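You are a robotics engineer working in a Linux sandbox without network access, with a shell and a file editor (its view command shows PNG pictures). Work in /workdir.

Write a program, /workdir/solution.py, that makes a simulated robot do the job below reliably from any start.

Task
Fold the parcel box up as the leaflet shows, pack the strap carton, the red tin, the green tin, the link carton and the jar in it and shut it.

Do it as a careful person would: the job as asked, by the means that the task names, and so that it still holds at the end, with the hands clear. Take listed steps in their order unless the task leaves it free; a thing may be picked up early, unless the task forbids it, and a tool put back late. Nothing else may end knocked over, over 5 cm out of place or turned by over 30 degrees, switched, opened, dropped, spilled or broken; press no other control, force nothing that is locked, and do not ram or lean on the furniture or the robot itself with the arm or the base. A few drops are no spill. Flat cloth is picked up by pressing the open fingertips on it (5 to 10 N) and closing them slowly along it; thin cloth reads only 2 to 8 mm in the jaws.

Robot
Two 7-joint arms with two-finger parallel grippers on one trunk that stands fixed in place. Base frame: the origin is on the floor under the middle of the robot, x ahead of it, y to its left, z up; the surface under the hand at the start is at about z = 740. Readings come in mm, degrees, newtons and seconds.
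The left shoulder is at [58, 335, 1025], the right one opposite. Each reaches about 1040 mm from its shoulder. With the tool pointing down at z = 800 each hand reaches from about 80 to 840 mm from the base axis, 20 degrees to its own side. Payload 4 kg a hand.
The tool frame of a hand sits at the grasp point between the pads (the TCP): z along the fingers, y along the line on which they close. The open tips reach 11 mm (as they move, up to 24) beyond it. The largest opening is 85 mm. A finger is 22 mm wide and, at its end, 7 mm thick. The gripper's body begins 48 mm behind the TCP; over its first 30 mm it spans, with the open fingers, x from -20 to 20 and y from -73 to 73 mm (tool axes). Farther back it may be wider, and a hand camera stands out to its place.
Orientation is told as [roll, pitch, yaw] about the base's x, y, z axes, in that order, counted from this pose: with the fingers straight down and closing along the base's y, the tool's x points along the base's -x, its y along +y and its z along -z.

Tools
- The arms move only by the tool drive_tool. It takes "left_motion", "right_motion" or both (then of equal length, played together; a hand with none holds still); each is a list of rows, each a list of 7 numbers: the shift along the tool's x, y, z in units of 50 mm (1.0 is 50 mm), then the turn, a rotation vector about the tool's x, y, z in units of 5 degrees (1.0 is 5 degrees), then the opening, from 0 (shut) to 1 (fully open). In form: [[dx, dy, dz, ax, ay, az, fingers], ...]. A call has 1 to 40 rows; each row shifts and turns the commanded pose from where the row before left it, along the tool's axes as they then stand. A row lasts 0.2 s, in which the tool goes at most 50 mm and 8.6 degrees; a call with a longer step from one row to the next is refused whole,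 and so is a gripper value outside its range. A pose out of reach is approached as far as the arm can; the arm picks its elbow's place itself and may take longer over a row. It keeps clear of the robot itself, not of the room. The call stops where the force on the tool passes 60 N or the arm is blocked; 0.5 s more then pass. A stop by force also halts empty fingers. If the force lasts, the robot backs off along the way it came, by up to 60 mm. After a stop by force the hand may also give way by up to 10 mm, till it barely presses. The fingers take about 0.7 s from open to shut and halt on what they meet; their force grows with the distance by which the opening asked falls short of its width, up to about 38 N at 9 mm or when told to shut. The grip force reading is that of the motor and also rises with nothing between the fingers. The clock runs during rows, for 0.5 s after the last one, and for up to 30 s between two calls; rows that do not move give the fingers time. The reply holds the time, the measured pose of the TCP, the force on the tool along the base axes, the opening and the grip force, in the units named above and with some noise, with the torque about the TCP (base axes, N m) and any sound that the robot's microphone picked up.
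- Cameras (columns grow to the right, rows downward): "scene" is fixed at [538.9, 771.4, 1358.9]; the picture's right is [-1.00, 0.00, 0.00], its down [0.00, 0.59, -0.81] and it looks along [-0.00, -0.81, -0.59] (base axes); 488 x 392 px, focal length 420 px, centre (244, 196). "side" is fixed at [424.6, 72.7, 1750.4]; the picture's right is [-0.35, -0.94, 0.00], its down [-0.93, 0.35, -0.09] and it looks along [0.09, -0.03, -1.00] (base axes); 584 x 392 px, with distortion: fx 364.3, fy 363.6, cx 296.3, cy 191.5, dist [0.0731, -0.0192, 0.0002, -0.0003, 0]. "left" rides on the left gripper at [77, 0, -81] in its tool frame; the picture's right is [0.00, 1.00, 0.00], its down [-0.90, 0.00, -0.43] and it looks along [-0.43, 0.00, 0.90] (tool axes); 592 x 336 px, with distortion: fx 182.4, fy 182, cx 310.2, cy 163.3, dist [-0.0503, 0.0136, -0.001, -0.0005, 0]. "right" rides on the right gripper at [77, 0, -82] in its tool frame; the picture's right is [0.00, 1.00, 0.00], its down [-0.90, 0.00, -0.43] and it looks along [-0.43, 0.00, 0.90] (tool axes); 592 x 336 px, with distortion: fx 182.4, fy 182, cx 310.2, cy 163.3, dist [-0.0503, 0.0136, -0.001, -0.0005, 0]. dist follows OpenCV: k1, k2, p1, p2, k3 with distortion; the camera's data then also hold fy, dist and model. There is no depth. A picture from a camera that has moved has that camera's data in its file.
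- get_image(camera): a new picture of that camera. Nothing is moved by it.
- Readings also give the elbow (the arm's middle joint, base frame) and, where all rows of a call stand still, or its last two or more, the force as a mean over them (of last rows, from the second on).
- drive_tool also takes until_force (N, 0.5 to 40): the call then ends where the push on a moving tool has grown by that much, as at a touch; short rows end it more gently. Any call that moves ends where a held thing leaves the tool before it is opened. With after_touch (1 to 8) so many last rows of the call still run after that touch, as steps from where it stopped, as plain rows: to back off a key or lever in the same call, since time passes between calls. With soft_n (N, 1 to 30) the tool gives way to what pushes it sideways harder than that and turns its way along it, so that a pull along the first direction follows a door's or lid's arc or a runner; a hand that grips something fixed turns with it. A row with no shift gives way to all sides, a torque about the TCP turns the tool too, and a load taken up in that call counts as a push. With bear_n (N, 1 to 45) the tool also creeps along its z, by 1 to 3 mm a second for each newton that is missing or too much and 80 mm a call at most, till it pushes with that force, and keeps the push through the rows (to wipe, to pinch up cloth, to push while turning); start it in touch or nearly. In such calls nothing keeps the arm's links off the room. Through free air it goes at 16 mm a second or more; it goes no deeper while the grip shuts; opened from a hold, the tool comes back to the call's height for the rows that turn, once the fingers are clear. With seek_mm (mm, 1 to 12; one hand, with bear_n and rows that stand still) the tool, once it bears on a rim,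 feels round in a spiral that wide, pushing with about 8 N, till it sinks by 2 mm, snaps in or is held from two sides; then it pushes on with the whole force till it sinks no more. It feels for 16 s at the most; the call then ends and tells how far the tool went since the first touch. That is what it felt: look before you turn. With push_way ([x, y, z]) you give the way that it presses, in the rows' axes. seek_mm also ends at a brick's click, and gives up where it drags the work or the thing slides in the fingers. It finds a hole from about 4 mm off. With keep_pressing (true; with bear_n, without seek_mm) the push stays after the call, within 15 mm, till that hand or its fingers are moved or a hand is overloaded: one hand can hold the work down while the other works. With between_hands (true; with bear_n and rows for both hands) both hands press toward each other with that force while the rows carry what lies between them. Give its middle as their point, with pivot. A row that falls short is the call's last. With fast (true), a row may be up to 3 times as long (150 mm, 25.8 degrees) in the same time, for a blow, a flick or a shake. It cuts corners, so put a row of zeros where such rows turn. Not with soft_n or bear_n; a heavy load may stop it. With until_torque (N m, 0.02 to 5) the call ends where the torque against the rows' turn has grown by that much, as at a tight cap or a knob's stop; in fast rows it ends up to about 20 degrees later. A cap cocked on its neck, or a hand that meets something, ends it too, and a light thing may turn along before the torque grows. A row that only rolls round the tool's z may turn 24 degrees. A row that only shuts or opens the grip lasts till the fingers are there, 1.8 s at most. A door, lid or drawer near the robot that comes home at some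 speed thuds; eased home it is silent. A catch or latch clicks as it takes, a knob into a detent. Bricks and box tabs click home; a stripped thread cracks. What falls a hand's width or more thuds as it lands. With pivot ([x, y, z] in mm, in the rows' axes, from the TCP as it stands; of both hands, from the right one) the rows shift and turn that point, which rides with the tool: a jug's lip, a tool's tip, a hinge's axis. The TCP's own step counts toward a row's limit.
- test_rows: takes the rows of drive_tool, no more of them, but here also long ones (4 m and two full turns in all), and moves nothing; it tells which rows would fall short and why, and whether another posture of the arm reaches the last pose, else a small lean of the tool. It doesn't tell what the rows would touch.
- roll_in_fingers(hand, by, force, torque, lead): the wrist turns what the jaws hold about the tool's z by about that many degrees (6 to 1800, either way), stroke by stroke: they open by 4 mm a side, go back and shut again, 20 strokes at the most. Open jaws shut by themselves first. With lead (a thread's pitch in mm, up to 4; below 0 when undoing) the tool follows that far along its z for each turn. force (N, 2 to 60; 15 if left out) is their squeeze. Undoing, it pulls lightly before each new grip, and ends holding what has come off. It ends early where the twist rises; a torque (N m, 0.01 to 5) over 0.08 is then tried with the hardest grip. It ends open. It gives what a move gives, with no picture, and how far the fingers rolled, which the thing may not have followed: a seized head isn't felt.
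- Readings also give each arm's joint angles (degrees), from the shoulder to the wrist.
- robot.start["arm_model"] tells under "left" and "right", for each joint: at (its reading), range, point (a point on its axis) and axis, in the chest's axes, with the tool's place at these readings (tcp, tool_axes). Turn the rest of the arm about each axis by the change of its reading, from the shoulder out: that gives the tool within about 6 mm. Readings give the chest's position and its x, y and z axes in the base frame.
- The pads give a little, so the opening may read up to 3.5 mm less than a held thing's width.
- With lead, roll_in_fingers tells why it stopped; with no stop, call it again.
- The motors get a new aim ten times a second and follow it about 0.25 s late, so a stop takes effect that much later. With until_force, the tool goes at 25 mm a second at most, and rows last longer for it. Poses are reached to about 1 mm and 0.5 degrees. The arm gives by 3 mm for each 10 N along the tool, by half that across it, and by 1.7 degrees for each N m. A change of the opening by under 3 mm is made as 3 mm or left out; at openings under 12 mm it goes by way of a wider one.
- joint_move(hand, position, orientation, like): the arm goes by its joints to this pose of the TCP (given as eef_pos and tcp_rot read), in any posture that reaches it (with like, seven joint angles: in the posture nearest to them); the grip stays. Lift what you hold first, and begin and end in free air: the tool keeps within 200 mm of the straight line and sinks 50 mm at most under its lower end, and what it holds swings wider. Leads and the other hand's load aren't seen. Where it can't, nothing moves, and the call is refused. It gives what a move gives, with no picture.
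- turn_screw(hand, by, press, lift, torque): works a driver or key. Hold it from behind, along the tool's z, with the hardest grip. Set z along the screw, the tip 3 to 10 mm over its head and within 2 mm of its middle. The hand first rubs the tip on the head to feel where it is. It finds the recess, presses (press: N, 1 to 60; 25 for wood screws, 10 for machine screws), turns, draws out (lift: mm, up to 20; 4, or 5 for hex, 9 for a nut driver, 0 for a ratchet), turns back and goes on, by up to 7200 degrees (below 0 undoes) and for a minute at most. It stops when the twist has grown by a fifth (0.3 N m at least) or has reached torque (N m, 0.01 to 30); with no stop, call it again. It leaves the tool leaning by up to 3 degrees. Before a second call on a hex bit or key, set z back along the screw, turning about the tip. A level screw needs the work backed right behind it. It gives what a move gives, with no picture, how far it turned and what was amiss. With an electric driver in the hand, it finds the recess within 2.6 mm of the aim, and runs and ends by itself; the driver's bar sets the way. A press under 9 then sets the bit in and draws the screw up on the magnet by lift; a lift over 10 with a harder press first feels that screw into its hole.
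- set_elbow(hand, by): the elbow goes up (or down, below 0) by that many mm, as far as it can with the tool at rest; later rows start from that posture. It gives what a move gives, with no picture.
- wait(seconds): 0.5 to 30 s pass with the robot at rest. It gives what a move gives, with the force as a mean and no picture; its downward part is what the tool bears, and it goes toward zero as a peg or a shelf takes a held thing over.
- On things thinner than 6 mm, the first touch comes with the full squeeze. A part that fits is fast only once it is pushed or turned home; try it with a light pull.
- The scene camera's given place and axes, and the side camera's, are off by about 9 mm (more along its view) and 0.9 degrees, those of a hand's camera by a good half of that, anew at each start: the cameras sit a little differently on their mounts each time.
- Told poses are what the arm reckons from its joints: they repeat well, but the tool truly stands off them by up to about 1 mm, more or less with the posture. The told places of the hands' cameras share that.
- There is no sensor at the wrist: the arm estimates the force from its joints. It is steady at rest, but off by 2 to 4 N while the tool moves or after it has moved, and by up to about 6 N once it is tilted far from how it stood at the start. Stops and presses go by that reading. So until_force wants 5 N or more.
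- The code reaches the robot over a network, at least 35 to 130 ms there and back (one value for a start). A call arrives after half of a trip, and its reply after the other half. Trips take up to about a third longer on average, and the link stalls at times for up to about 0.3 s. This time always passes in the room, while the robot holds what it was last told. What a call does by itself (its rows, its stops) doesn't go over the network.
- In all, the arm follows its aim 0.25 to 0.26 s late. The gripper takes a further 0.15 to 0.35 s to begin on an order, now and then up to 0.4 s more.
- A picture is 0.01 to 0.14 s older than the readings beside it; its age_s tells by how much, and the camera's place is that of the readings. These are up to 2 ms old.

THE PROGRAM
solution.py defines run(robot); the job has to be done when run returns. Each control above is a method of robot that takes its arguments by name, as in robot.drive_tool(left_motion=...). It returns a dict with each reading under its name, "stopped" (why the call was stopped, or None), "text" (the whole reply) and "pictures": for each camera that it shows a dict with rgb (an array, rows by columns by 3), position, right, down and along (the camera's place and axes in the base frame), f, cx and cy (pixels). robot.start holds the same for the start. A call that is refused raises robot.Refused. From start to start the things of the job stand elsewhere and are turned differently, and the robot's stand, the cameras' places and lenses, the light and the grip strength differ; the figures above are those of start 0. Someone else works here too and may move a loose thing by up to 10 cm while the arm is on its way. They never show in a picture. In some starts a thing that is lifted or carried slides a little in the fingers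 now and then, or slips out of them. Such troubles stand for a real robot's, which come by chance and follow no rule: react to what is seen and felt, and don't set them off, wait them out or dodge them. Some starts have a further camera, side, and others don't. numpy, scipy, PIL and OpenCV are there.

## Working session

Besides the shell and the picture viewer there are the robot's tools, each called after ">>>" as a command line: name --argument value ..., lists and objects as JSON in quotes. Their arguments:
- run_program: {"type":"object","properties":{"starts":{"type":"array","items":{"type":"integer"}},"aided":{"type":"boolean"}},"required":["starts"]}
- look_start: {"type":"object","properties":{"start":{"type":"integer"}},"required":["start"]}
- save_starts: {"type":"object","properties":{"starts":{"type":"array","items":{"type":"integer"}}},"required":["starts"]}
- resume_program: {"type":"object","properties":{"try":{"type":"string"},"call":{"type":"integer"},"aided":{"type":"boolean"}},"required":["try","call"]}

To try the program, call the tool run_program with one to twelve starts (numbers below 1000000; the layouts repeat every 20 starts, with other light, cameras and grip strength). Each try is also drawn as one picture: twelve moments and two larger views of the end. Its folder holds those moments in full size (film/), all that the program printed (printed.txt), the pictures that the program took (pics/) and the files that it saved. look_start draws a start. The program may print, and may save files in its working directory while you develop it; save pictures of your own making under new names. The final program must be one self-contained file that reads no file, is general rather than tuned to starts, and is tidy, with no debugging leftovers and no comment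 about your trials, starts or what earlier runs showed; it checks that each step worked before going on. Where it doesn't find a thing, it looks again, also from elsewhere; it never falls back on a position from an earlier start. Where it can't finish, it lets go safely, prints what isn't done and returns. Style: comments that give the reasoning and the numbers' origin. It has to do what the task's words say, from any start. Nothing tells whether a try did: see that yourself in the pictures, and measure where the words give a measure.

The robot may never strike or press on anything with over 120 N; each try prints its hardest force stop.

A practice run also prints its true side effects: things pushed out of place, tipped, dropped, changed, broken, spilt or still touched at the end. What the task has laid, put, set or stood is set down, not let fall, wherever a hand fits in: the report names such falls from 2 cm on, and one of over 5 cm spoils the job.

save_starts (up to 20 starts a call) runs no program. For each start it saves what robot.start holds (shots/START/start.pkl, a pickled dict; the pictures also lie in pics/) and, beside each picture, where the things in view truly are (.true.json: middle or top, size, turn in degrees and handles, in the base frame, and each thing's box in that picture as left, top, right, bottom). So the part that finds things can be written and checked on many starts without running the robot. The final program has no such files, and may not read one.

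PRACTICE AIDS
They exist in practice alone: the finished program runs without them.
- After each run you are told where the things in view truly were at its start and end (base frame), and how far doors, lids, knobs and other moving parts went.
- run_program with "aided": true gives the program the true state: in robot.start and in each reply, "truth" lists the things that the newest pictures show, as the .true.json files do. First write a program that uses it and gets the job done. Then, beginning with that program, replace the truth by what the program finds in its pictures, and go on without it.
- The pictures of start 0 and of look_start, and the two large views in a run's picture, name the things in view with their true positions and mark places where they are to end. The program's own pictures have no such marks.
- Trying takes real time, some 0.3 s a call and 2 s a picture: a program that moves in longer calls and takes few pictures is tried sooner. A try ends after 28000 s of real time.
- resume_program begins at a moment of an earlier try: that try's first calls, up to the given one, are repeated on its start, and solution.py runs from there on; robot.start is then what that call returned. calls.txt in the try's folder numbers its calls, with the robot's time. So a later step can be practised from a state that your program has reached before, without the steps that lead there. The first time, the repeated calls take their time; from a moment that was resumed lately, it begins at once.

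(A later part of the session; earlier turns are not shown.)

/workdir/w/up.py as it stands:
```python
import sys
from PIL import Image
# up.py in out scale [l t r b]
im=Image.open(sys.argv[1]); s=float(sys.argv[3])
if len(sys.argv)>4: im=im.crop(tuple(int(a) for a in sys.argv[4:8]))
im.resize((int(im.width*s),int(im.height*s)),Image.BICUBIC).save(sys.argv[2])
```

>>> run_program --starts '[0]' --aided true

```text
start 0: the program ran to its end; ended at 9 s after 6 calls; force stops 0; side effects: none; picture: runs/002_start0/film.png
truly, at the start (base frame, mm): parcel box middle [448.0, 89.0, 741.0], turned -124.0 degrees; strap carton middle [559.0, 292.0, 749.0], turned -64.0 degrees; parcel box inside top [449.0, 88.0, 743.0], turned -124.0 degrees; red tin middle [723.0, 312.0, 752.0], turned -42.0 degrees; green tin middle [434.0, -157.0, 752.0], turned 77.0 degrees; link carton middle [637.0, -208.0, 749.0], turned -95.0 degrees; jar middle [735.0, -154.0, 754.0], turned 5.0 degrees; parcel box left side middle [521.0, 194.0, 741.0], turned to 0.0 degrees (shut 90.0, open 0.0); parcel box left front ear middle [444.0, 247.0, 741.0], turned to -0.0 degrees (shut 90.0, open 0.0); parcel box left back ear middle [595.0, 143.0, 741.0], turned to 0.0 degrees (shut 90.0, open 0.0); parcel box right lid wing middle [529.0, -110.0, 741.0], turned to 0.0 degrees (shut 90.0, open 0.0); parcel box front wall middle [373.0, 140.0, 741.0], turned to -0.0 degrees (shut 90.0, open 0.0); parcel box wall top middle [353.0, 154.0, 741.0], turned to -0.0 degrees (shut 90.0, open 0.0); parcel box inner wall middle [333.0, 168.0, 741.0], turned to -0.0 degrees (shut 90.0, open 0.0); parcel box right back ear middle [450.0, -68.0, 741.0], turned to 0.0 degrees (shut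 90.0, open 0.0); parcel box back wall middle [523.0, 37.0, 741.0], turned to -0.0 degrees (shut 90.0, open 0.0)
truly, at the end (base frame, mm): parcel box middle [448.0, 89.0, 741.0], turned -124.0 degrees; strap carton middle [559.0, 292.0, 749.0], turned -64.0 degrees; parcel box inside top [449.0, 88.0, 743.0], turned -124.0 degrees; red tin middle [723.0, 312.0, 752.0], turned -42.0 degrees; green tin middle [434.0, -157.0, 752.0], turned 77.0 degrees; link carton middle [637.0, -208.0, 749.0], turned -95.0 degrees; jar middle [735.0, -154.0, 754.0], turned 5.0 degrees; box leaflet middle [934.0, 78.0, 873.0], turned -97.0 degrees; parcel box left side middle [521.0, 194.0, 741.0], turned to 0.0 degrees (shut 90.0, open 0.0); parcel box left front ear middle [444.0, 247.0, 741.0], turned to -0.0 degrees (shut 90.0, open 0.0); parcel box left lid wing middle [662.0, 85.0, 741.0], turned to 0.0 degrees (shut 90.0, open 0.0); parcel box lid flap middle [660.0, -57.0, 741.0], turned to 0.0 degrees (shut 90.0, open 0.0); parcel box left back ear middle [595.0, 143.0, 741.0], turned to 0.0 degrees (shut 90.0, open 0.0); parcel box front wall middle [373.0, 140.0, 741.0], turned to -0.0 degrees (shut 90.0, open 0.0); parcel box wall top middle [353.0, 154.0, 741.0], turned to -0.0 degrees (shut 90.0, open 0.0); parcel box lid middle [593.0, -11.0, 741.0], turned to -0.0 degrees (shut 90.0, open 0.0)
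truly, parts that move: parcel box left side turns from 90 (shut) to 0 (open) degrees: 0 at the start, 0 to 0 on the way, 0 at the end; parcel box left front ear turns from 90 (shut) to 0 (open) degrees: -0 at the start, -0 to -0 on the way, -0 at the end; parcel box left back ear turns from 90 (shut) to 0 (open) degrees: 0 at the start, 0 to 0 on the way, 0 at the end; parcel box right lid wing turns from 90 (shut) to 0 (open) degrees: 0 at the start, 0 to 0 on the way, 0 at the end; parcel box front wall turns from 90 (shut) to 0 (open) degrees: -0 at the start, -0 to -0 on the way, -0 at the end; parcel box wall top turns from 90 (shut) to 0 (open) degrees: -0 at the start, -0 to -0 on the way, -0 at the end; parcel box inner wall turns from 90 (shut) to 0 (open) degrees: -0 at the start, -0 to -0 on the way, -0 at the end; parcel box right back ear turns from 90 (shut) to 0 (open) degrees: 0 at the start, 0 to 0 on the way, 0 at the end
43.0]}, {"name": "strap carton", "centre": [559.0, 292.0, 749.0], "size": [100.0, 28.0, 19.0], "yaw": -64.0, "tilt": 0, "foot_top_z": [740.0, 759.0]}, {"name": "parce
time_s: 2.5
left_eef_pos: [494.9, 224.7, 998.4]
left_tcp_rot: [0.0, 0.0, 0.1]
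left_ft_force: [-0.3, -0.1, 0.0]
left_ft_torque: [0.06, 0.04, 0.01]
left_finger_gap: 85.3
left_finger_force: 0.0
left_joint angles: [-19.4, 30.0, -52.0, 87.8, 24.2, 74.1, 144.4]
left_elbow: [252.0, 406.1, 1392.1]
right_eef_pos: [720.4, -9.9, 959.8]
right_tcp_rot: [0.1, -34.8, 0.0]
right_ft_force: [-0.5, 1.2, 2.0]
right_ft_torque: [-0.02, -0.42, -0.22]
right_finger_gap: 85.3
right_finger_force: 0.0
right_joint angles: [23.3, 45.1, -20.5, 68.2, 47.6, 47.3, 118.9]
right_elbow: [335.1, -217.9, 1322.8]
chest position: [0.2, -0.1, 1024.8]
chest axes: [[1.0, 0.0, 0.0], [0.0, 1.0, 0.0], [0.0, 0.0, 1.0]]
taken
time_s: 7.1
left_eef_pos: [494.9, 224.6, 998.5]
left_tcp_rot: [0.0, 0.0, 0.0]
left_ft_force: [-0.5, -0.6, 0.1]
left_mean force: [-0.31, -0.56, 0.05]
left_ft_torque: [0.15, 0.0, 0.03]
left_finger_gap: 85.3
left_finger_force: 0.0
left_joint angles: [-19.4, 30.0, -52.0, 87.8, 24.2, 74.1, 144.4]
left_elbow: [252.0, 406.1, 1392.1]
right_eef_pos: [799.7, 29.9, 960.1]
right_tcp_rot: [0.1, -35.0, -0.3]
right_ft_force: [-0.5, 0.7, 0.4]
right_mean force: [-0.47, 0.77, 0.4]
right_ft_torque: [0.09, -0.39, -0.16]
right_finger_gap: 0.0
right_finger_force: 26.8
right_joint angles: [29.4, 58.2, -11.0, 38.7, 33.5, 56.6, 135.0]
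right_elbow: [373.9, -159.9, 1247.1]
right joints allow a turn about the tool's z of: [340.0, -40.0]
chest position: [0.2, -0.1, 1024.8]
chest axes: [[1.0, 0.0, 0.0], [0.0, 1.0, 0.0], [0.0, 0.0, 1.0]] []
time_s: 8.9
left_eef_pos: [494.9, 224.6, 998.5]
left_tcp_rot: [0.0, 0.0, 0.0]
left_ft_force: [-0.4, -0.4, -0.1]
left_mean force: [-0.31, -0.53, 0.02]
left_ft_torque: [0.11, 0.01, 0.04]
left_finger_gap: 85.3
left_finger_force: 0.1
left_joint angles: [-19.4, 30.0, -52.0, 87.8, 24.2, 74.1, 144.4]
left_elbow: [252.0, 406.1, 1392.1]
right_eef_pos: [799.7, 29.9, 960.1]
right_tcp_rot: [0.1, -35.0, -0.3]
right_ft_force: [-0.5, 0.6, 0.5]
right_mean force: [-0.44, 0.65, 0.44]
right_ft_torque: [0.1, -0.38, -0.15]
right_finger_gap: 34.1
right_finger_force: 0.1
right_joint angles: [29.4, 58.2, -11.0, 38.7, 33.5, 56.6, 135.0]
right_elbow: [373.9, -159.9, 1247.1]
right joints allow a turn about the tool's z of: [340.0, -40.0]
chest position: [0.2, -0.1, 1024.8]
chest axes: [[1.0, 0.0, 0.0], [0.0, 1.0, 0.0], [0.0, 0.0, 1.0]] []
```

```bash
cd /workdir; ls -R runs/002_start0; cat runs/002_start0/calls.txt; head -c 600 runs/002_start0/printed.txt; python3 w/up.py runs/002_start0/pics/$(ls runs/002_start0/pics | grep png | tail -1) w/a.png 2.5
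```

```text
runs/002_start0:
calls.txt
film
film.png
pics
printed.txt
solution.py

runs/002_start0/film:
00_0s.png
01_0s.png
02_0s.png
03_7s.png
04_7s.png
05_7s.png
06_7s.png
07_7s.png
08_7s.png
09_9s.png
10_9s.png
11_9s.png

runs/002_start0/pics:
000_left.json
000_left.png
000_right.json
000_right.png
000_scene.json
000_scene.png
000_side.json
000_side.png
002_right.json
002_right.png
004_right.json
004_right.png
1 2.5 s joint_move
2 2.6 s get_image
3 4.7 s joint_move
4 4.7 s get_image
5 7.1 s drive_tool
6 8.9 s drive_tool
['Refused', 'start']
[{"name": "parcel box", "centre": [448.0, 89.0, 741.0], "size": [213.0, 138.0, 3.0], "yaw": -124.0, "tilt": 0, "foot_top_z": [740.0, 743.0]}, {"name": "strap carton", "centre": [559.0, 292.0, 749.0], "size": [100.0, 28.0, 19.0], "yaw": -64.0, "tilt": 0, "foot_top_z": [740.0, 759.0]}, {"name": "parce
time_s: 2.5
left_eef_pos: [494.9, 224.7, 998.4]
left_tcp_rot: [0.0, 0.0, 0.1]
left_ft_force: [-0.3, -0.1, 0.0]
left_ft_torque: [0.06, 0.04, 0.01]
left_finger_gap: 85.3
left_finger_force: 0.0
left_joint angles: [-19.4, 30.0, -52.0, 87.8, 24.2, 74.1, 144.4]
left_elbow: [252.0, 40
```

View /workdir/runs/002_start0/film.png

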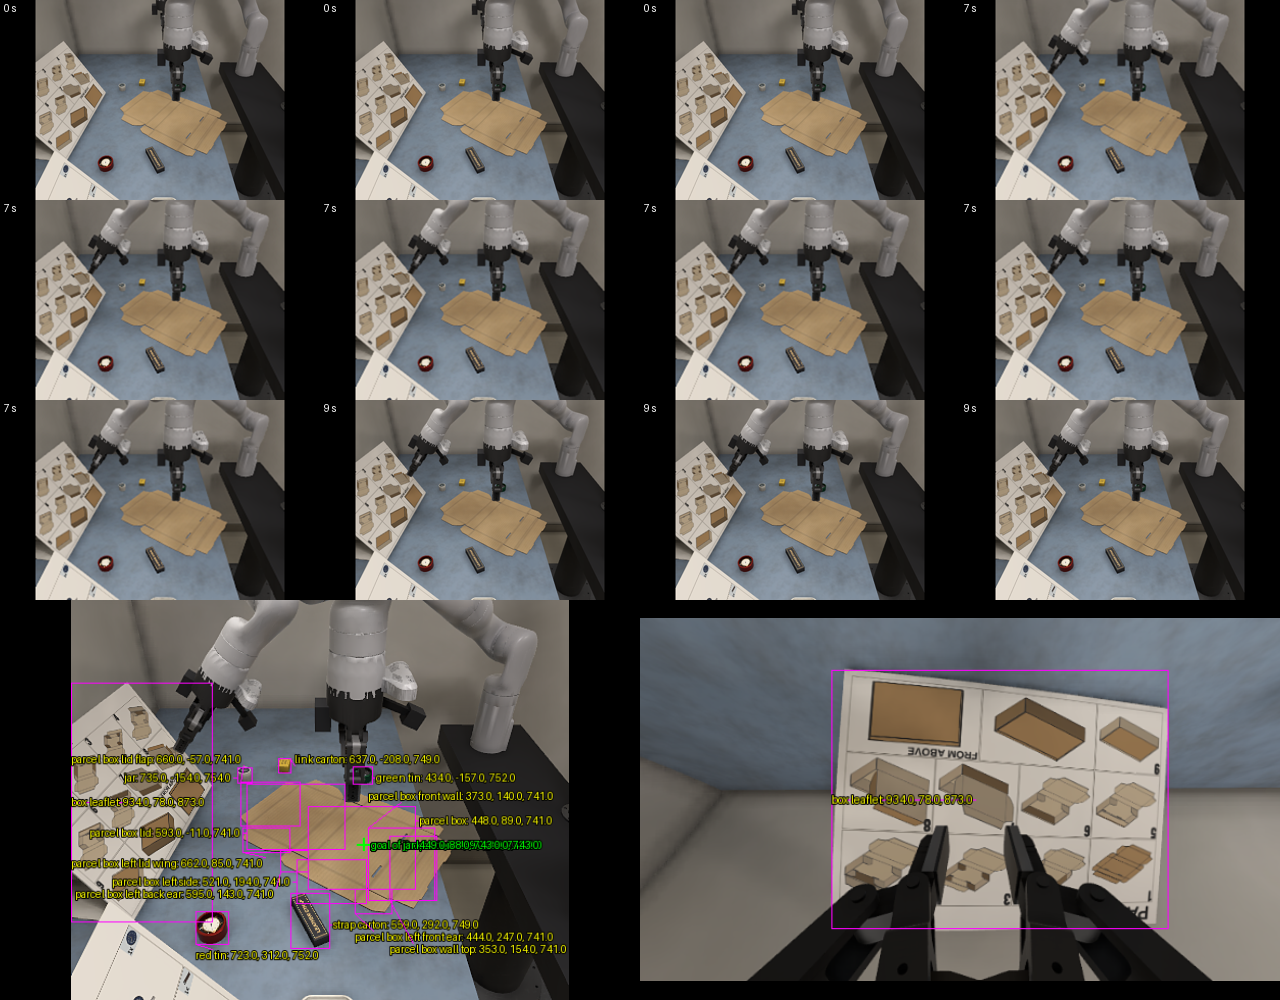

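View /workdir/w/a.png

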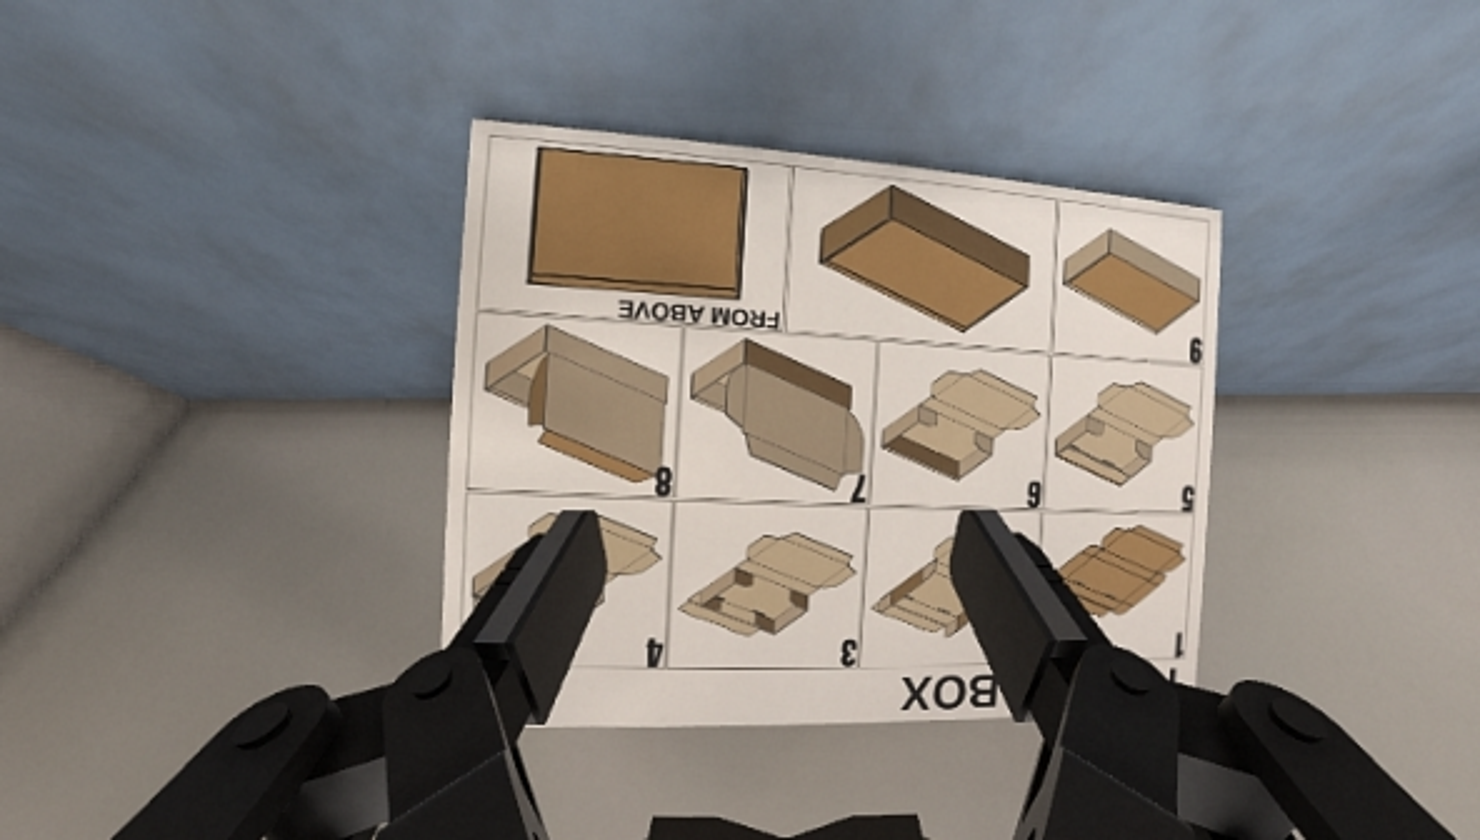

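```bash
cd /workdir; cat > solution.py <<'E'
import numpy as np, os, sys
from PIL import Image
def run(robot):
    print(os.getcwd(), os.listdir('.'), os.path.exists('/workdir/w/up.py'))
    for p in ([860,-10,1000],[860,70,1000],[860,150,1000]):
        r=robot.joint_move(hand='right',position=p,orientation=[0,-25,0])
        r=robot.get_image(camera='right')
    r=robot.joint_move(hand='right',position=[600,-200,1000],orientation=[0,0,0])
    a=np.radians(-124); ex=np.array([np.cos(a),np.sin(a)]); ey=np.array([-np.sin(a),np.cos(a)])
    for bx,by,z in ((0,-90,830),(0,0,830),(0,100,830),(0,220,830),(-100,-90,800),(-100,90,800),(-100,200,800),(100,-90,800),(100,90,800),(100,200,800),(0,60,920)):
        p=np.array([448,89])+bx*ex+(by+40)*ey
        r=robot.joint_move(hand='left',position=[p[0],p[1],z],orientation=[0,20,-34])
        r=robot.get_image(camera='left')
E
```

```text
(no output)
```

>>> run_program --starts '[0]'

```text
start 0: the program crashed; ended at 0 s after 1 calls; force stops 0; side effects: none; picture: runs/003_start0/film.png
truly, at the start (base frame, mm): parcel box middle [448.0, 89.0, 741.0], turned -124.0 degrees; strap carton middle [559.0, 292.0, 749.0], turned -64.0 degrees; parcel box inside top [449.0, 88.0, 743.0], turned -124.0 degrees; red tin middle [723.0, 312.0, 752.0], turned -42.0 degrees; green tin middle [434.0, -157.0, 752.0], turned 77.0 degrees; link carton middle [637.0, -208.0, 749.0], turned -95.0 degrees; jar middle [735.0, -154.0, 754.0], turned 5.0 degrees; parcel box left side middle [521.0, 194.0, 741.0], turned to 0.0 degrees (shut 90.0, open 0.0); parcel box left front ear middle [444.0, 247.0, 741.0], turned to -0.0 degrees (shut 90.0, open 0.0); parcel box left back ear middle [595.0, 143.0, 741.0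], turned to 0.0 degrees (shut 90.0, open 0.0); parcel box right lid wing middle [529.0, -110.0, 741.0], turned to 0.0 degrees (shut 90.0, open 0.0); parcel box front wall middle [373.0, 140.0, 741.0], turned to -0.0 degrees (shut 90.0, open 0.0); parcel box wall top middle [353.0, 154.0, 741.0], turned to -0.0 degrees (shut 90.0, open 0.0); parcel box inner wall middle [333.0, 168.0, 741.0], turned to -0.0 degrees (shut 90.0, open 0.0); parcel box right back ear middle [450.0, -68.0, 741.0], turned to 0.0 degrees (shut 90.0, open 0.0); parcel box back wall middle [523.0, 37.0, 741.0], turned to -0.0 degrees (shut 90.0, open 0.0)
truly, at the end (base frame, mm): parcel box middle [448.0, 89.0, 741.0], turned -124.0 degrees; strap carton middle [559.0, 292.0, 749.0], turned -64.0 degrees; parcel box inside top [449.0, 88.0, 743.0], turned -124.0 degrees; red tin middle [723.0, 312.0, 752.0], turned -42.0 degrees; green tin middle [434.0, -157.0, 752.0], turned 77.0 degrees; link carton middle [637.0, -208.0, 749.0], turned -95.0 degrees; jar middle [735.0, -154.0, 754.0], turned 5.0 degrees; parcel box left side middle [521.0, 194.0, 741.0], turned to 0.0 degrees (shut 90.0, open 0.0); parcel box left front ear middle [444.0, 247.0, 741.0], turned to -0.0 degrees (shut 90.0, open 0.0); parcel box left back ear middle [595.0, 143.0, 741.0], turned to 0.0 degrees (shut 90.0, open 0.0); parcel box right lid wing middle [529.0, -110.0, 741.0], turned to 0.0 degrees (shut 90.0, open 0.0); parcel box front wall middle [373.0, 140.0, 741.0], turned to -0.0 degrees (shut 90.0, open 0.0); parcel box wall top middle [353.0, 154.0, 741.0], turned to -0.0 degrees (shut 90.0, open 0.0); parcel box inner wall middle [333.0, 168.0, 741.0], turned to -0.0 degrees (shut 90.0, open 0.0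); parcel box right back ear middle [450.0, -68.0, 741.0], turned to 0.0 degrees (shut 90.0, open 0.0); parcel box back wall middle [523.0, 37.0, 741.0], turned to -0.0 degrees (shut 90.0, open 0.0)
truly, parts that move: parcel box left side turns from 90 (shut) to 0 (open) degrees: 0 at the start, 0 to 0 on the way, 0 at the end; parcel box left front ear turns from 90 (shut) to 0 (open) degrees: -0 at the start, -0 to -0 on the way, -0 at the end; parcel box left back ear turns from 90 (shut) to 0 (open) degrees: 0 at the start, 0 to 0 on the way, 0 at the end; parcel box right lid wing turns from 90 (shut) to 0 (open) degrees: 0 at the start, 0 to 0 on the way, 0 at the end; parcel box front wall turns from 90 (shut) to 0 (open) degrees: -0 at the start, -0 to -0 on the way, -0 at the end; parcel box wall top turns from 90 (shut) to 0 (open) degrees: -0 at the start, -0 to -0 on the way, -0 at the end; parcel box inner wall turns from 90 (shut) to 0 (open) degrees: -0 at the start, -0 to -0 on the way, -0 at the end; parcel box right back ear turns from 90 (shut) to 0 (open) degrees: 0 at the start, 0 to 0 on the way, 0 at the end
/workdir/runs/003_start0 ['.link', 'solution.py', 'printed.txt', 'pics'] True
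Traceback (most recent call last):
  File "solution.py", line 6, in run
    r=robot.joint_move(hand='right',position=p,orientation=[0,-25,0])
Refused: it found no way there; nothing moved
```

```bash
cd /workdir; cat > w/dev.py <<'E'
import numpy as np, pickle, time
from scipy.spatial.transform import Rotation as Rot, Slerp
np.set_printoptions(precision=1,suppress=True,linewidth=200)
R0=np.diag([-1.,1,-1])
def rpy2R(r): return Rot.from_euler('xyz',r,degrees=True).as_matrix()@R0
def R2rpy(R): return Rot.from_matrix(R@R0).as_euler('xyz',degrees=True)
def rot(axis,deg):
    a=np.array(axis,float); return Rot.from_rotvec(a/np.linalg.norm(a)*np.radians(deg)).as_matrix()
X,Y,Z=np.eye(3)
class Rig:
    def __init__(s,robot):
        s.r=robot; s.last=robot.start; s.cmd={}; s.g={}; s.n=0
        for h in ('left','right'):
            s.sync(h); s.g[h]=min(1,s.last[h+'_finger_gap']/85.)
    def pose(s,h): return np.array(s.last[h+'_eef_pos'],float),rpy2R(s.last[h+'_tcp_rot'])
    def sync(s,h): s.cmd[h]=s.pose(h)
    def force(s,h): return np.array(s.last.get(h+'_mean force',s.last[h+'_ft_force']))
    def rows(s,h,way,step,turn):
        p,R=s.cmd[h]; g=s.g[h]; segs=[]
        for w in way:
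            q=np.array(w[0],float) if w[0] is not None else p; Q=w[1] if len(w)>1 and w[1] is not None else R; k=w[2] if len(w)>2 and w[2] is not None else g
            n=max(1,int(np.ceil(max(np.linalg.norm(q-p)/step,np.degrees(Rot.from_matrix(R.T@Q).magnitude())/turn)-1e-6)))
            segs.append((p,R,g,q,Q,k,n)); p,R,g=q,Q,k
        return segs
    def go(s,left=None,right=None,step=40,turn=8,still=0,**kw):
        W={h:w for h,w in (('left',left),('right',right)) if w is not None}
        S={h:s.rows(h,w,step,turn) for h,w in W.items()}
        m=max(len(v) for v in S.values()); rows={h:[] for h in W}
        for i in range(m):
            n=max(v[i][6] for v in S.values() if i<len(v))
            for h,v in S.items():
                if i>=len(v): rows[h]+=[[0,0,0,0,0,0,v[-1][5]]]*n; continue
                p,R,g,q,Q,k,_=v[i]; rv=Rot.from_matrix(R.T@Q).as_rotvec()/n
                for j in range(n):
                    Rj=R@Rot.from_rotvec(rv*j).as_matrix()
                    rows[h].append([float(a) for a in (*(Rj.T@(q-p)/n/50),*(np.degrees(rv)/5),k)])
        for h,v in S.items():
            rows[h]+=[[0,0,0,0,0,0,v[-1][5]]]*still
            s.cmd[h]=(v[-1][3],v[-1][4]); s.g[h]=v[-1][5]
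        N=len(next(iter(rows.values())))
        for i in range(0,N,40):
            s.last=s.r.drive_tool(**{h+'_motion':r[i:i+40] for h,r in rows.items()},**kw); s.n+=1
            if s.last['stopped']:
                print('  STOP',s.last['stopped'])
                for h in W: s.sync(h)
                break
        return s.last
    def jm(s,h,p,R,**kw):
        s.last=s.r.joint_move(hand=h,position=[float(a) for a in p],orientation=[float(a) for a in R2rpy(R)],**kw); s.sync(h); s.n+=1
    def pic(s,c,name=None):
        r=s.r.get_image(camera=c); s.n+=1; s.truth=r.get('truth'); p=r['pictures'][c]
        if name: pickle.dump(dict(p,pose={h:s.pose(h) for h in ('left','right')},truth=s.truth),open(name+'.pkl','wb'))
        return p
    def say(s,tag=''):
        print(tag,s.n,'t',s.last['time_s'],*[f"{h[0]}: err{s.pose(h)[0]-s.cmd[h][0]} z{s.pose(h)[0][2]:.1f} F{s.force(h)} g{s.last[h+'_finger_gap']}" for h in ('left','right')], s.last.get('sound',''))
LOC={'left side':(-128.1,0),'right side':(128.1,0),'front wall':(0,-90.9),'back wall':(0,90.9)}
def angles(truth):
    return {t['name'][11:]:t['now'] for t in truth if 'moves' in t}
def boxpose(truth):
    T={t['name']:t for t in truth}; b=T['parcel box']
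    return np.array([*b['centre'][:2],740.]),rot(Z,b['yaw'])
E
cat > solution.py <<'E'
import sys; sys.path.insert(0,'/workdir/w')
from dev import *
def run(robot):
    g=Rig(robot)
    g.go(right=[([780,20,1000],rpy2R([0,-30,0]))]); g.say(); g.pic('right')
    g.go(right=[([800,120,1000],rpy2R([0,-30,0]))]); g.say(); g.pic('right')
    g.go(right=[([550,-250,1000],rpy2R([0,0,0]))]); g.say()
    c=np.array([448,89,740.]); B=rot(Z,-124)
    i=0
    for bx,by,z,yaw in ((0,-90,90,90),(0,0,90,90),(0,100,90,90),(0,220,90,90),(-100,-110,60,90),(-100,90,60,180),(-100,200,60,180),(100,-110,60,180),(100,90,60,270),(100,200,60,270),(0,60,180,180)):
        R=B@rot(Z,yaw)@rpy2R([0,20,0])
        cam=c+B@[bx,by,z+60]
        p=cam-R@[77,0,-81]
        g.go(left=[(p,R)],still=1); g.say(); g.pic('left',f'v{i}'); i+=1
    print(g.last['text'])
E
```

```text
(no output)
```

>>> run_program --starts '[0]' --aided true

```text
start 0: the program ran to its end; ended at 33 s after 27 calls; force stops 0; side effects: none; picture: runs/004_start0/film.png
truly, at the start (base frame, mm): parcel box middle [448.0, 89.0, 741.0], turned -124.0 degrees; strap carton middle [559.0, 292.0, 749.0], turned -64.0 degrees; parcel box inside top [449.0, 88.0, 743.0], turned -124.0 degrees; red tin middle [723.0, 312.0, 752.0], turned -42.0 degrees; green tin middle [434.0, -157.0, 752.0], turned 77.0 degrees; link carton middle [637.0, -208.0, 749.0], turned -95.0 degrees; jar middle [735.0, -154.0, 754.0], turned 5.0 degrees; parcel box left side middle [521.0, 194.0, 741.0], turned to 0.0 degrees (shut 90.0, open 0.0); parcel box left front ear middle [444.0, 247.0, 741.0], turned to -0.0 degrees (shut 90.0, open 0.0); parcel box left back ear middle [595.0, 143.0, 741.0], turned to 0.0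 degrees (shut 90.0, open 0.0); parcel box right lid wing middle [529.0, -110.0, 741.0], turned to 0.0 degrees (shut 90.0, open 0.0); parcel box front wall middle [373.0, 140.0, 741.0], turned to -0.0 degrees (shut 90.0, open 0.0); parcel box wall top middle [353.0, 154.0, 741.0], turned to -0.0 degrees (shut 90.0, open 0.0); parcel box inner wall middle [333.0, 168.0, 741.0], turned to -0.0 degrees (shut 90.0, open 0.0); parcel box right back ear middle [450.0, -68.0, 741.0], turned to 0.0 degrees (shut 90.0, open 0.0); parcel box back wall middle [523.0, 37.0, 741.0], turned to -0.0 degrees (shut 90.0, open 0.0)
truly, at the end (base frame, mm): parcel box middle [410.0, 82.0, 741.0], turned -113.0 degrees; strap carton middle [559.0, 292.0, 749.0], turned -64.0 degrees; parcel box inside top [411.0, 82.0, 743.0], turned -113.0 degrees; red tin middle [723.0, 312.0, 752.0], turned -42.0 degrees; green tin middle [434.0, -157.0, 752.0], turned 77.0 degrees; link carton middle [637.0, -208.0, 749.0], turned -95.0 degrees; jar middle [735.0, -154.0, 754.0], turned 5.0 degrees; parcel box left side middle [459.0, 200.0, 742.0], turned to 0.1 degrees (shut 90.0, open 0.0); parcel box left back ear middle [542.0, 165.0, 742.0], turned to 0.2 degrees (shut 90.0, open 0.0); parcel box left front ear middle [374.0, 236.0, 742.0], turned to 0.1 degrees (shut 90.0, open 0.0); parcel box back wall middle [493.0, 47.0, 742.0], turned to 0.0 degrees (shut 90.0, open 0.0); parcel box front wall middle [326.0, 117.0, 742.0], turned to 0.0 degrees (shut 90.0, open 0.0); parcel box wall top middle [303.0, 127.0, 742.0], turned to -0.0 degrees (shut 90.0, open 0.0); parcel box inner wall middle [281.0, 137.0, 742.0], turned to 0.0 degrees (shut 90.0, open 0.0); parcel box left lid wing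 middle [621.0, 122.0, 742.0], turned to 0.0 degrees (shut 90.0, open 0.0); parcel box lid middle [572.0, 14.0, 742.0], turned to -0.0 degrees (shut 90.0, open 0.0)
truly, parts that move: parcel box left side turns from 90 (shut) to 0 (open) degrees: 0 at the start, 0 to 0.1 on the way, 0.1 at the end; parcel box left front ear turns from 90 (shut) to 0 (open) degrees: -0 at the start, -0 to 0.1 on the way, 0.1 at the end; parcel box left back ear turns from 90 (shut) to 0 (open) degrees: 0 at the start, 0 to 0.2 on the way, 0.2 at the end; parcel box right lid wing turns from 90 (shut) to 0 (open) degrees: 0 at the start, 0 to 0 on the way, 0 at the end; parcel box front wall turns from 90 (shut) to 0 (open) degrees: -0 at the start, -0.1 to -0 on the way, 0 at the end; parcel box wall top turns from 90 (shut) to 0 (open) degrees: -0 at the start, -0 to -0 on the way, -0 at the end; parcel box inner wall turns from 90 (shut) to 0 (open) degrees: -0 at the start, -0 to -0 on the way, 0 at the end; parcel box right back ear turns from 90 (shut) to 0 (open) degrees: 0 at the start, 0 to 0.2 on the way, 0.2 at the end
 1 t 2.2 l: err[-0.1 -0.1  0. ] z998.5 F[ 0.1  0.3 -0.5] g85.3 r: err[ 0.3 -0.4  1.3] z1001.3 F[-1.2  0.7  2.9] g85.3 
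 3 t 3.7 l: err[ 0.  -0.3  0.1] z998.6 F[-0.1 -1.4  0.3] g85.3 r: err[-11.9 -56.7  -0.3] z999.7 F[-1.  -0.4  1.3] g85.3 
 5 t 7.3 l: err[ 0.  -0.5  0.1] z998.6 F[ 0.  -0.3  0.6] g85.3 r: err[-12.3 -56.1  -1.5] z998.5 F[ 0.1 -0.5  0.9] g85.3 
 6 t 9.5 l: err[ 0.1 -0.7 -0.9] z786.6 F[0.7 0.5 0.1] g85.3 r: err[-11.8 -56.4  -2.5] z997.5 F[1.5 0.1 2.3] g85.3 
 8 t 11.0 l: err[-0.3 -0.3 -0. ] z787.5 F[0.7 0.8 0.2] g85.3 r: err[-11.7 -56.3  -2.4] z997.6 F[ 1.3 -0.5  2. ] g85.3 
 10 t 12.5 l: err[ 0.1 -0.1  0.2] z787.7 F[-0.3  0.7  0.7] g85.3 r: err[-11.7 -56.3  -2.4] z997.6 F[ 1.4 -1.6  2.1] g85.3 
 12 t 14.2 l: err[-81.   54.6  -0. ] z787.5 F[-0.9 -0.1  0.6] g85.3 r: err[-11.7 -56.3  -2.4] z997.6 F[ 1.4 -1.7  2.1] g85.3 
 14 t 17.4 l: err[-81.4  54.8  -0.3] z757.2 F[0.4 0.1 0.7] g85.3 r: err[-11.7 -56.   -2.5] z997.5 F[ 1.  -1.4  1.6] g85.3 
 16 t 20.6 l: err[-80.2  55.   -0.2] z757.3 F[0.6 0.5 0. ] g85.3 r: err[-11.7 -56.2  -2.5] z997.5 F[ 0.5 -1.6  0.4] g85.3 
 18 t 22.1 l: err[-80.5  54.5   0.4] z757.9 F[ 0.  -0.8  0.8] g85.3 r: err[-11.7 -56.5  -2.4] z997.6 F[ 0.1 -0.4  0.6] g85.3 
 20 t 24.9 l: err[-81.   54.1  -0.3] z757.2 F[ 0.2 -0.8  0.3] g85.3 r: err[-11.8 -56.2  -2.6] z997.4 F[ 0.  -1.8  0.6] g85.3 
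 22 t 28.2 l: err[-79.8  53.6  -0.2] z757.3 F[ 0.2 -0.6 -0.7] g85.3 r: err[-11.7 -56.3  -2.6] z997.4 F[-1.  -0.7 -0.2] g85.3 
 24 t 29.6 l: err[-79.9  54.7   0.6] z758.1 F[-0.8  0.1 -1.1] g85.3 r: err[-11.7 -56.4  -2.4] z997.6 F[-1.3 -0.1 -0.5] g85.3 
 26 t 32.9 l: err[-80.6  54.9   0.2] z877.7 F[ 0.6 -0.2 -0.3] g85.3 r: err[-11.7 -56.1  -2.4] z997.6 F[-1.2 -0.6 -0.7] g85.3 
time_s: 32.9
left_eef_pos: [442.1, 147.4, 877.7]
left_tcp_rot: [-0.3, 20.1, 55.8]
left_ft_force: [0.6, -0.2, -0.3]
left_ft_torque: [0.04, 0.01, -0.25]
left_finger_gap: 85.3
left_finger_force: 0.1
left_joint angles: [-19.7, 42.5, -50.9, 100.3, 14.7, 54.3, 91.5]
left_elbow: [322.0, 432.1, 1337.9]
right_eef_pos: [538.3, -306.1, 997.6]
right_tcp_rot: [0.1, -0.3, 0.3]
right_ft_force: [-1.2, -0.6, -0.7]
right_ft_torque: [0.14, -0.17, -0.1]
right_finger_gap: 85.3
right_finger_force: 0.1
right_joint angles: [-19.9, 29.7, -36.5, 82.1, 17.9, 73.7, 162.3]
right_elbow: [251.0, -406.0, 1392.0]
left joints allow a turn about the tool's z of: [130.0, -340.0]
chest position: [0.2, -0.1, 1024.8]
chest axes: [[1.0, 0.0, 0.0], [0.0, 1.0, 0.0], [0.0, 0.0, 1.0]]
```

```bash
cd /workdir; cat > w/mont.py <<'E'
import sys,glob,os
from PIL import Image, ImageDraw
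# mont.py run cols scale pattern [l t r b]
d=sorted(glob.glob('/workdir/runs/*'))[-1] if sys.argv[1]=='.' else glob.glob(f'/workdir/runs/{sys.argv[1]}*')[0]
cols=int(sys.argv[2]); s=float(sys.argv[3])
fs=sorted(f for p in sys.argv[4].split(',') for f in glob.glob(f'{d}/{p}.png'))
ims=[Image.open(f).convert('RGB') for f in fs]
if len(sys.argv)>5: ims=[i.crop(tuple(int(a) for a in sys.argv[5:9])) for i in ims]
ims=[i.resize((int(i.width*s),int(i.height*s)),Image.BICUBIC) for i in ims]
w=max(i.width for i in ims); h=max(i.height for i in ims)
M=Image.new('RGB',(w*min(cols,len(ims)),h*((len(ims)+cols-1)//cols)))
for k,(i,f) in enumerate(zip(ims,fs)):
    ImageDraw.Draw(i).text((3,3),os.path.basename(f)[:-4],fill=(255,255,0)); M.paste(i,((k%cols)*w,(k//cols)*h))
M.save('/workdir/w/a.png'); print(M.size,len(fs))
E
python3 w/mont.py . 3 0.9 'pics/00[2-9]*,pics/0[12]*'; python3 - <<'E'
import pickle,glob
for i in range(11):
    d=pickle.load(open(f'/workdir/runs/004_start0/v{i}.pkl','rb'))
    print(i,[(t['centre'],t['yaw']) for t in d['truth'] if t['name']=='parcel box'])
E
```

```text
(1596, 1208) 12
0 [([448.0, 89.0, 741.0], -124.0)]
1 [([448.0, 89.0, 741.0], -124.0)]
2 [([448.0, 89.0, 741.0], -124.0)]
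3 [([448.0, 89.0, 741.0], -124.0)]
4 [([447.0, 90.0, 742.0], -124.0)]
5 [([450.0, 90.0, 742.0], -125.0)]
6 [([450.0, 90.0, 742.0], -125.0)]
7 [([394.0, 92.0, 742.0], -114.0)]
8 [([405.0, 86.0, 742.0], -113.0)]
9 [([410.0, 82.0, 741.0], -113.0)]
10 [([410.0, 82.0, 741.0], -113.0)]
```

View /workdir/w/a.png

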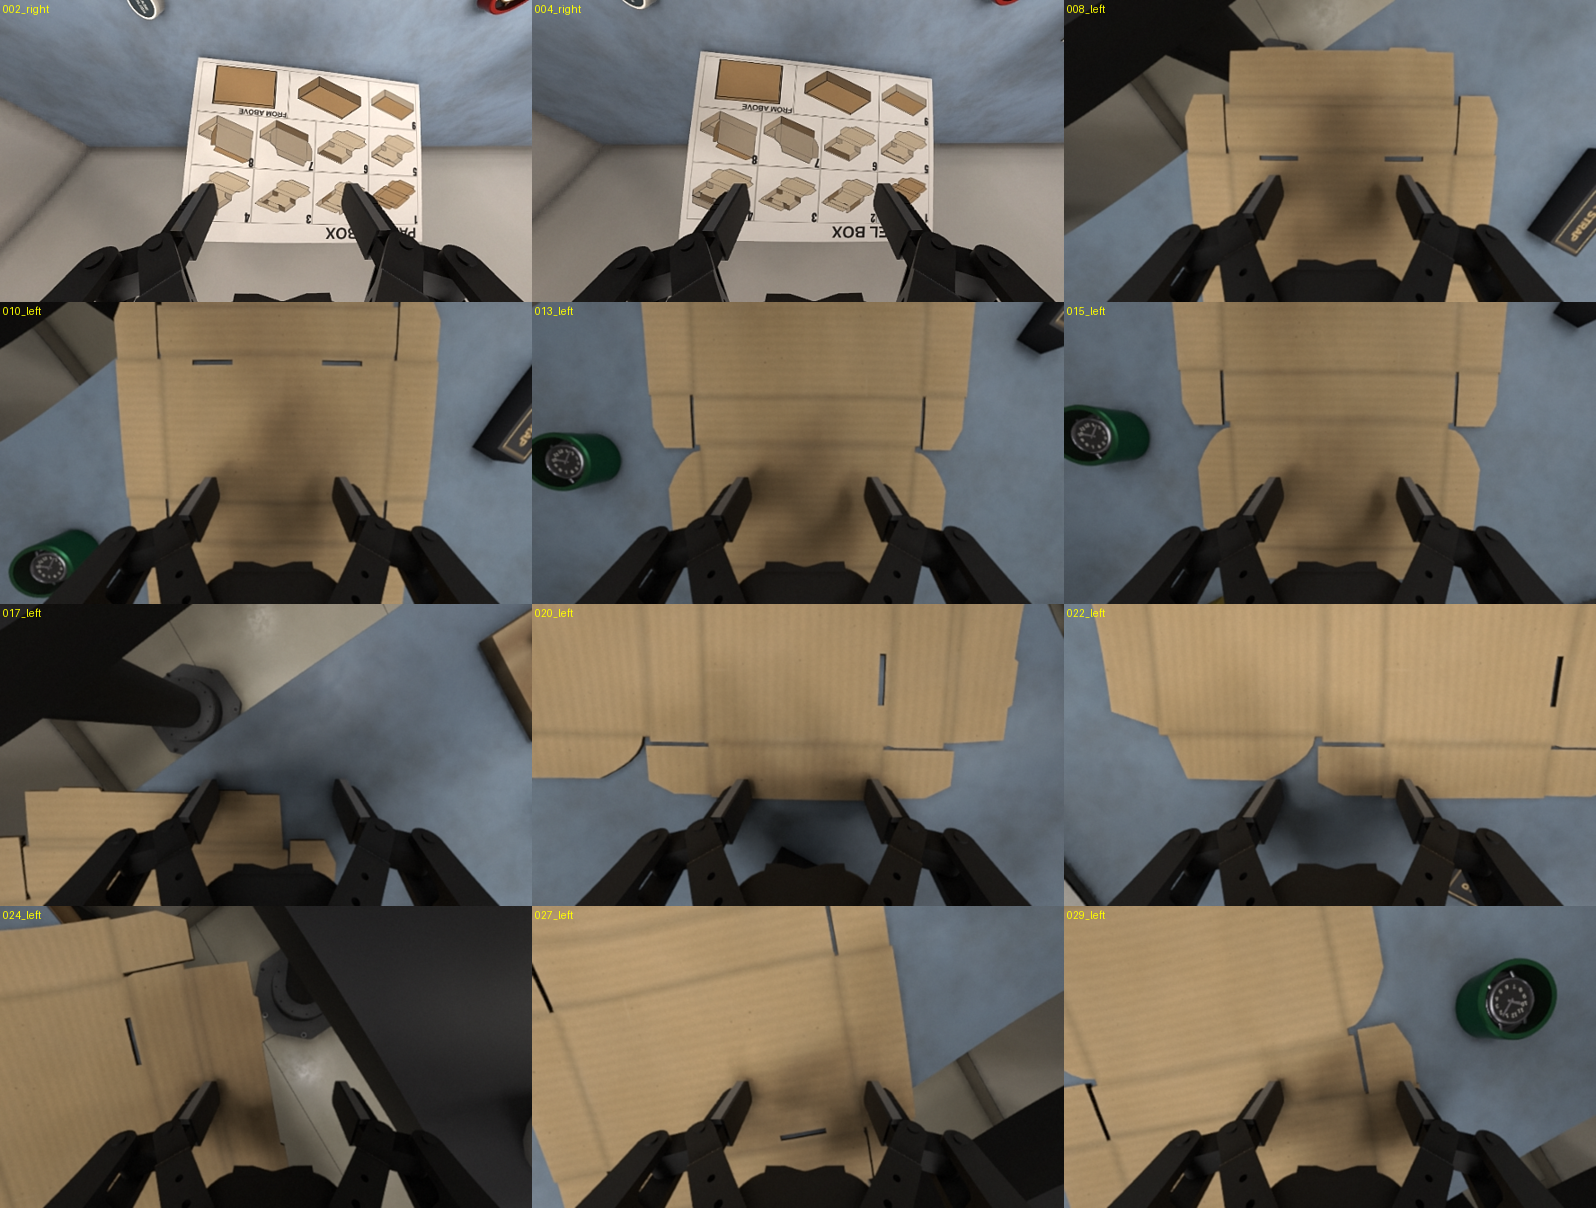

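```bash
cd /workdir; python3 - <<'E'
s=open('w/dev.py').read()
s=s.replace("""            if s.last['stopped']:
""","""            extra=[l for l in s.last['text'].split('\\n') if not l.startswith(('time_s','left_','right_','chest','left joints','right joints'))]
            if extra: print('  TXT',extra)
            if s.last['stopped']:
""")
s+='''
def fitbox(truth):
    T={t['name']:t for t in truth}; b=T['parcel box']
    L={'parcel box':(0,0),'parcel box left side':(-128,0),'parcel box right side':(128,0),'parcel box front wall':(0,-90.7),'parcel box back wall':(0,90.7),'parcel box lid':(0,176.3),'parcel box lid flap':(0,257.3),'parcel box left back ear':(-128,90.2),'parcel box right back ear':(128,90.2),'parcel box left front ear':(-128,-92.8),'parcel box right front ear':(128,-92.8),'parcel box left lid wing':(-118.3,179),'parcel box right lid wing':(118.3,179)}
    A=np.array([L[n] for n in T if n in L]); P=np.array([T[n]['centre'][:2] for n in T if n in L])
    a=A-A.mean(0); p=P-P.mean(0); th=np.degrees(np.arctan2((a[:,0]*p[:,1]-a[:,1]*p[:,0]).sum(),(a*p).sum()))
    B=rot(Z,th); c=P.mean(0)-B[:2,:2]@A.mean(0)
    return np.array([*c,740.]),B
def st(g,tag='',cams=('side',)):
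    A={}
    for c in cams:
        g.pic(c); A.update(angles(g.truth)); b=[t for t in g.truth if t['name']=='parcel box']
    print(tag,'|',[(t['centre'],t['yaw'],t['tilt']) for t in b],{k:v for k,v in A.items() if abs(v)>0.6})
'''
open('w/dev.py','w').write(s)
E
cat > solution.py <<'E'
import sys; sys.path.insert(0,'/workdir/w')
from dev import *
def run(robot):
    g=Rig(robot)
    c,B=fitbox(robot.start['truth']); print(c,R2rpy(B@R0))
    P=lambda x,y,z: c+B@[x,y,z]
    # left: camera outward (tool x = -box x)
    RL=B@R0; RR=B@rot(Y,25)@rot(Z,180)@R0
    for y in (90,180): g.go(left=[(P(-200,0,250),rpy2R([0,0,y]),0)],right=[(P(200,0,250),rpy2R([0,0,-y]),0)])
    g.go(left=[(P(-166,0,60),RL)],right=[(P(20,0,0)-RR[:,2]*60,RR)]); g.say('above')
    g.go(left=[(P(-166,0,32),RL)],right=[(P(20,0,0)-RR[:,2]*42,RR)]); g.say('near')
    g.go(left=[(P(-166,0,15),RL)],step=1.5,until_force=5); g.say('touch'); print(g.last['text'])
    zt=g.pose('left')[0][2]-740
    for i in range(4):
        g.go(left=[(g.cmd['left'][0]+Z*0.5,RL)],still=3); g.say('up')
    g.go(right=[(g.cmd['right'][0]-Z*15,RR)],step=1.5,until_force=8); g.say('hold')
    for i in range(3):
        g.go(right=[(g.cmd['right'][0]-Z*1,RR)],still=3); g.say('press')
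    st(g,'ready',('scene','side','left'))
E
```

```text
(no output)
```

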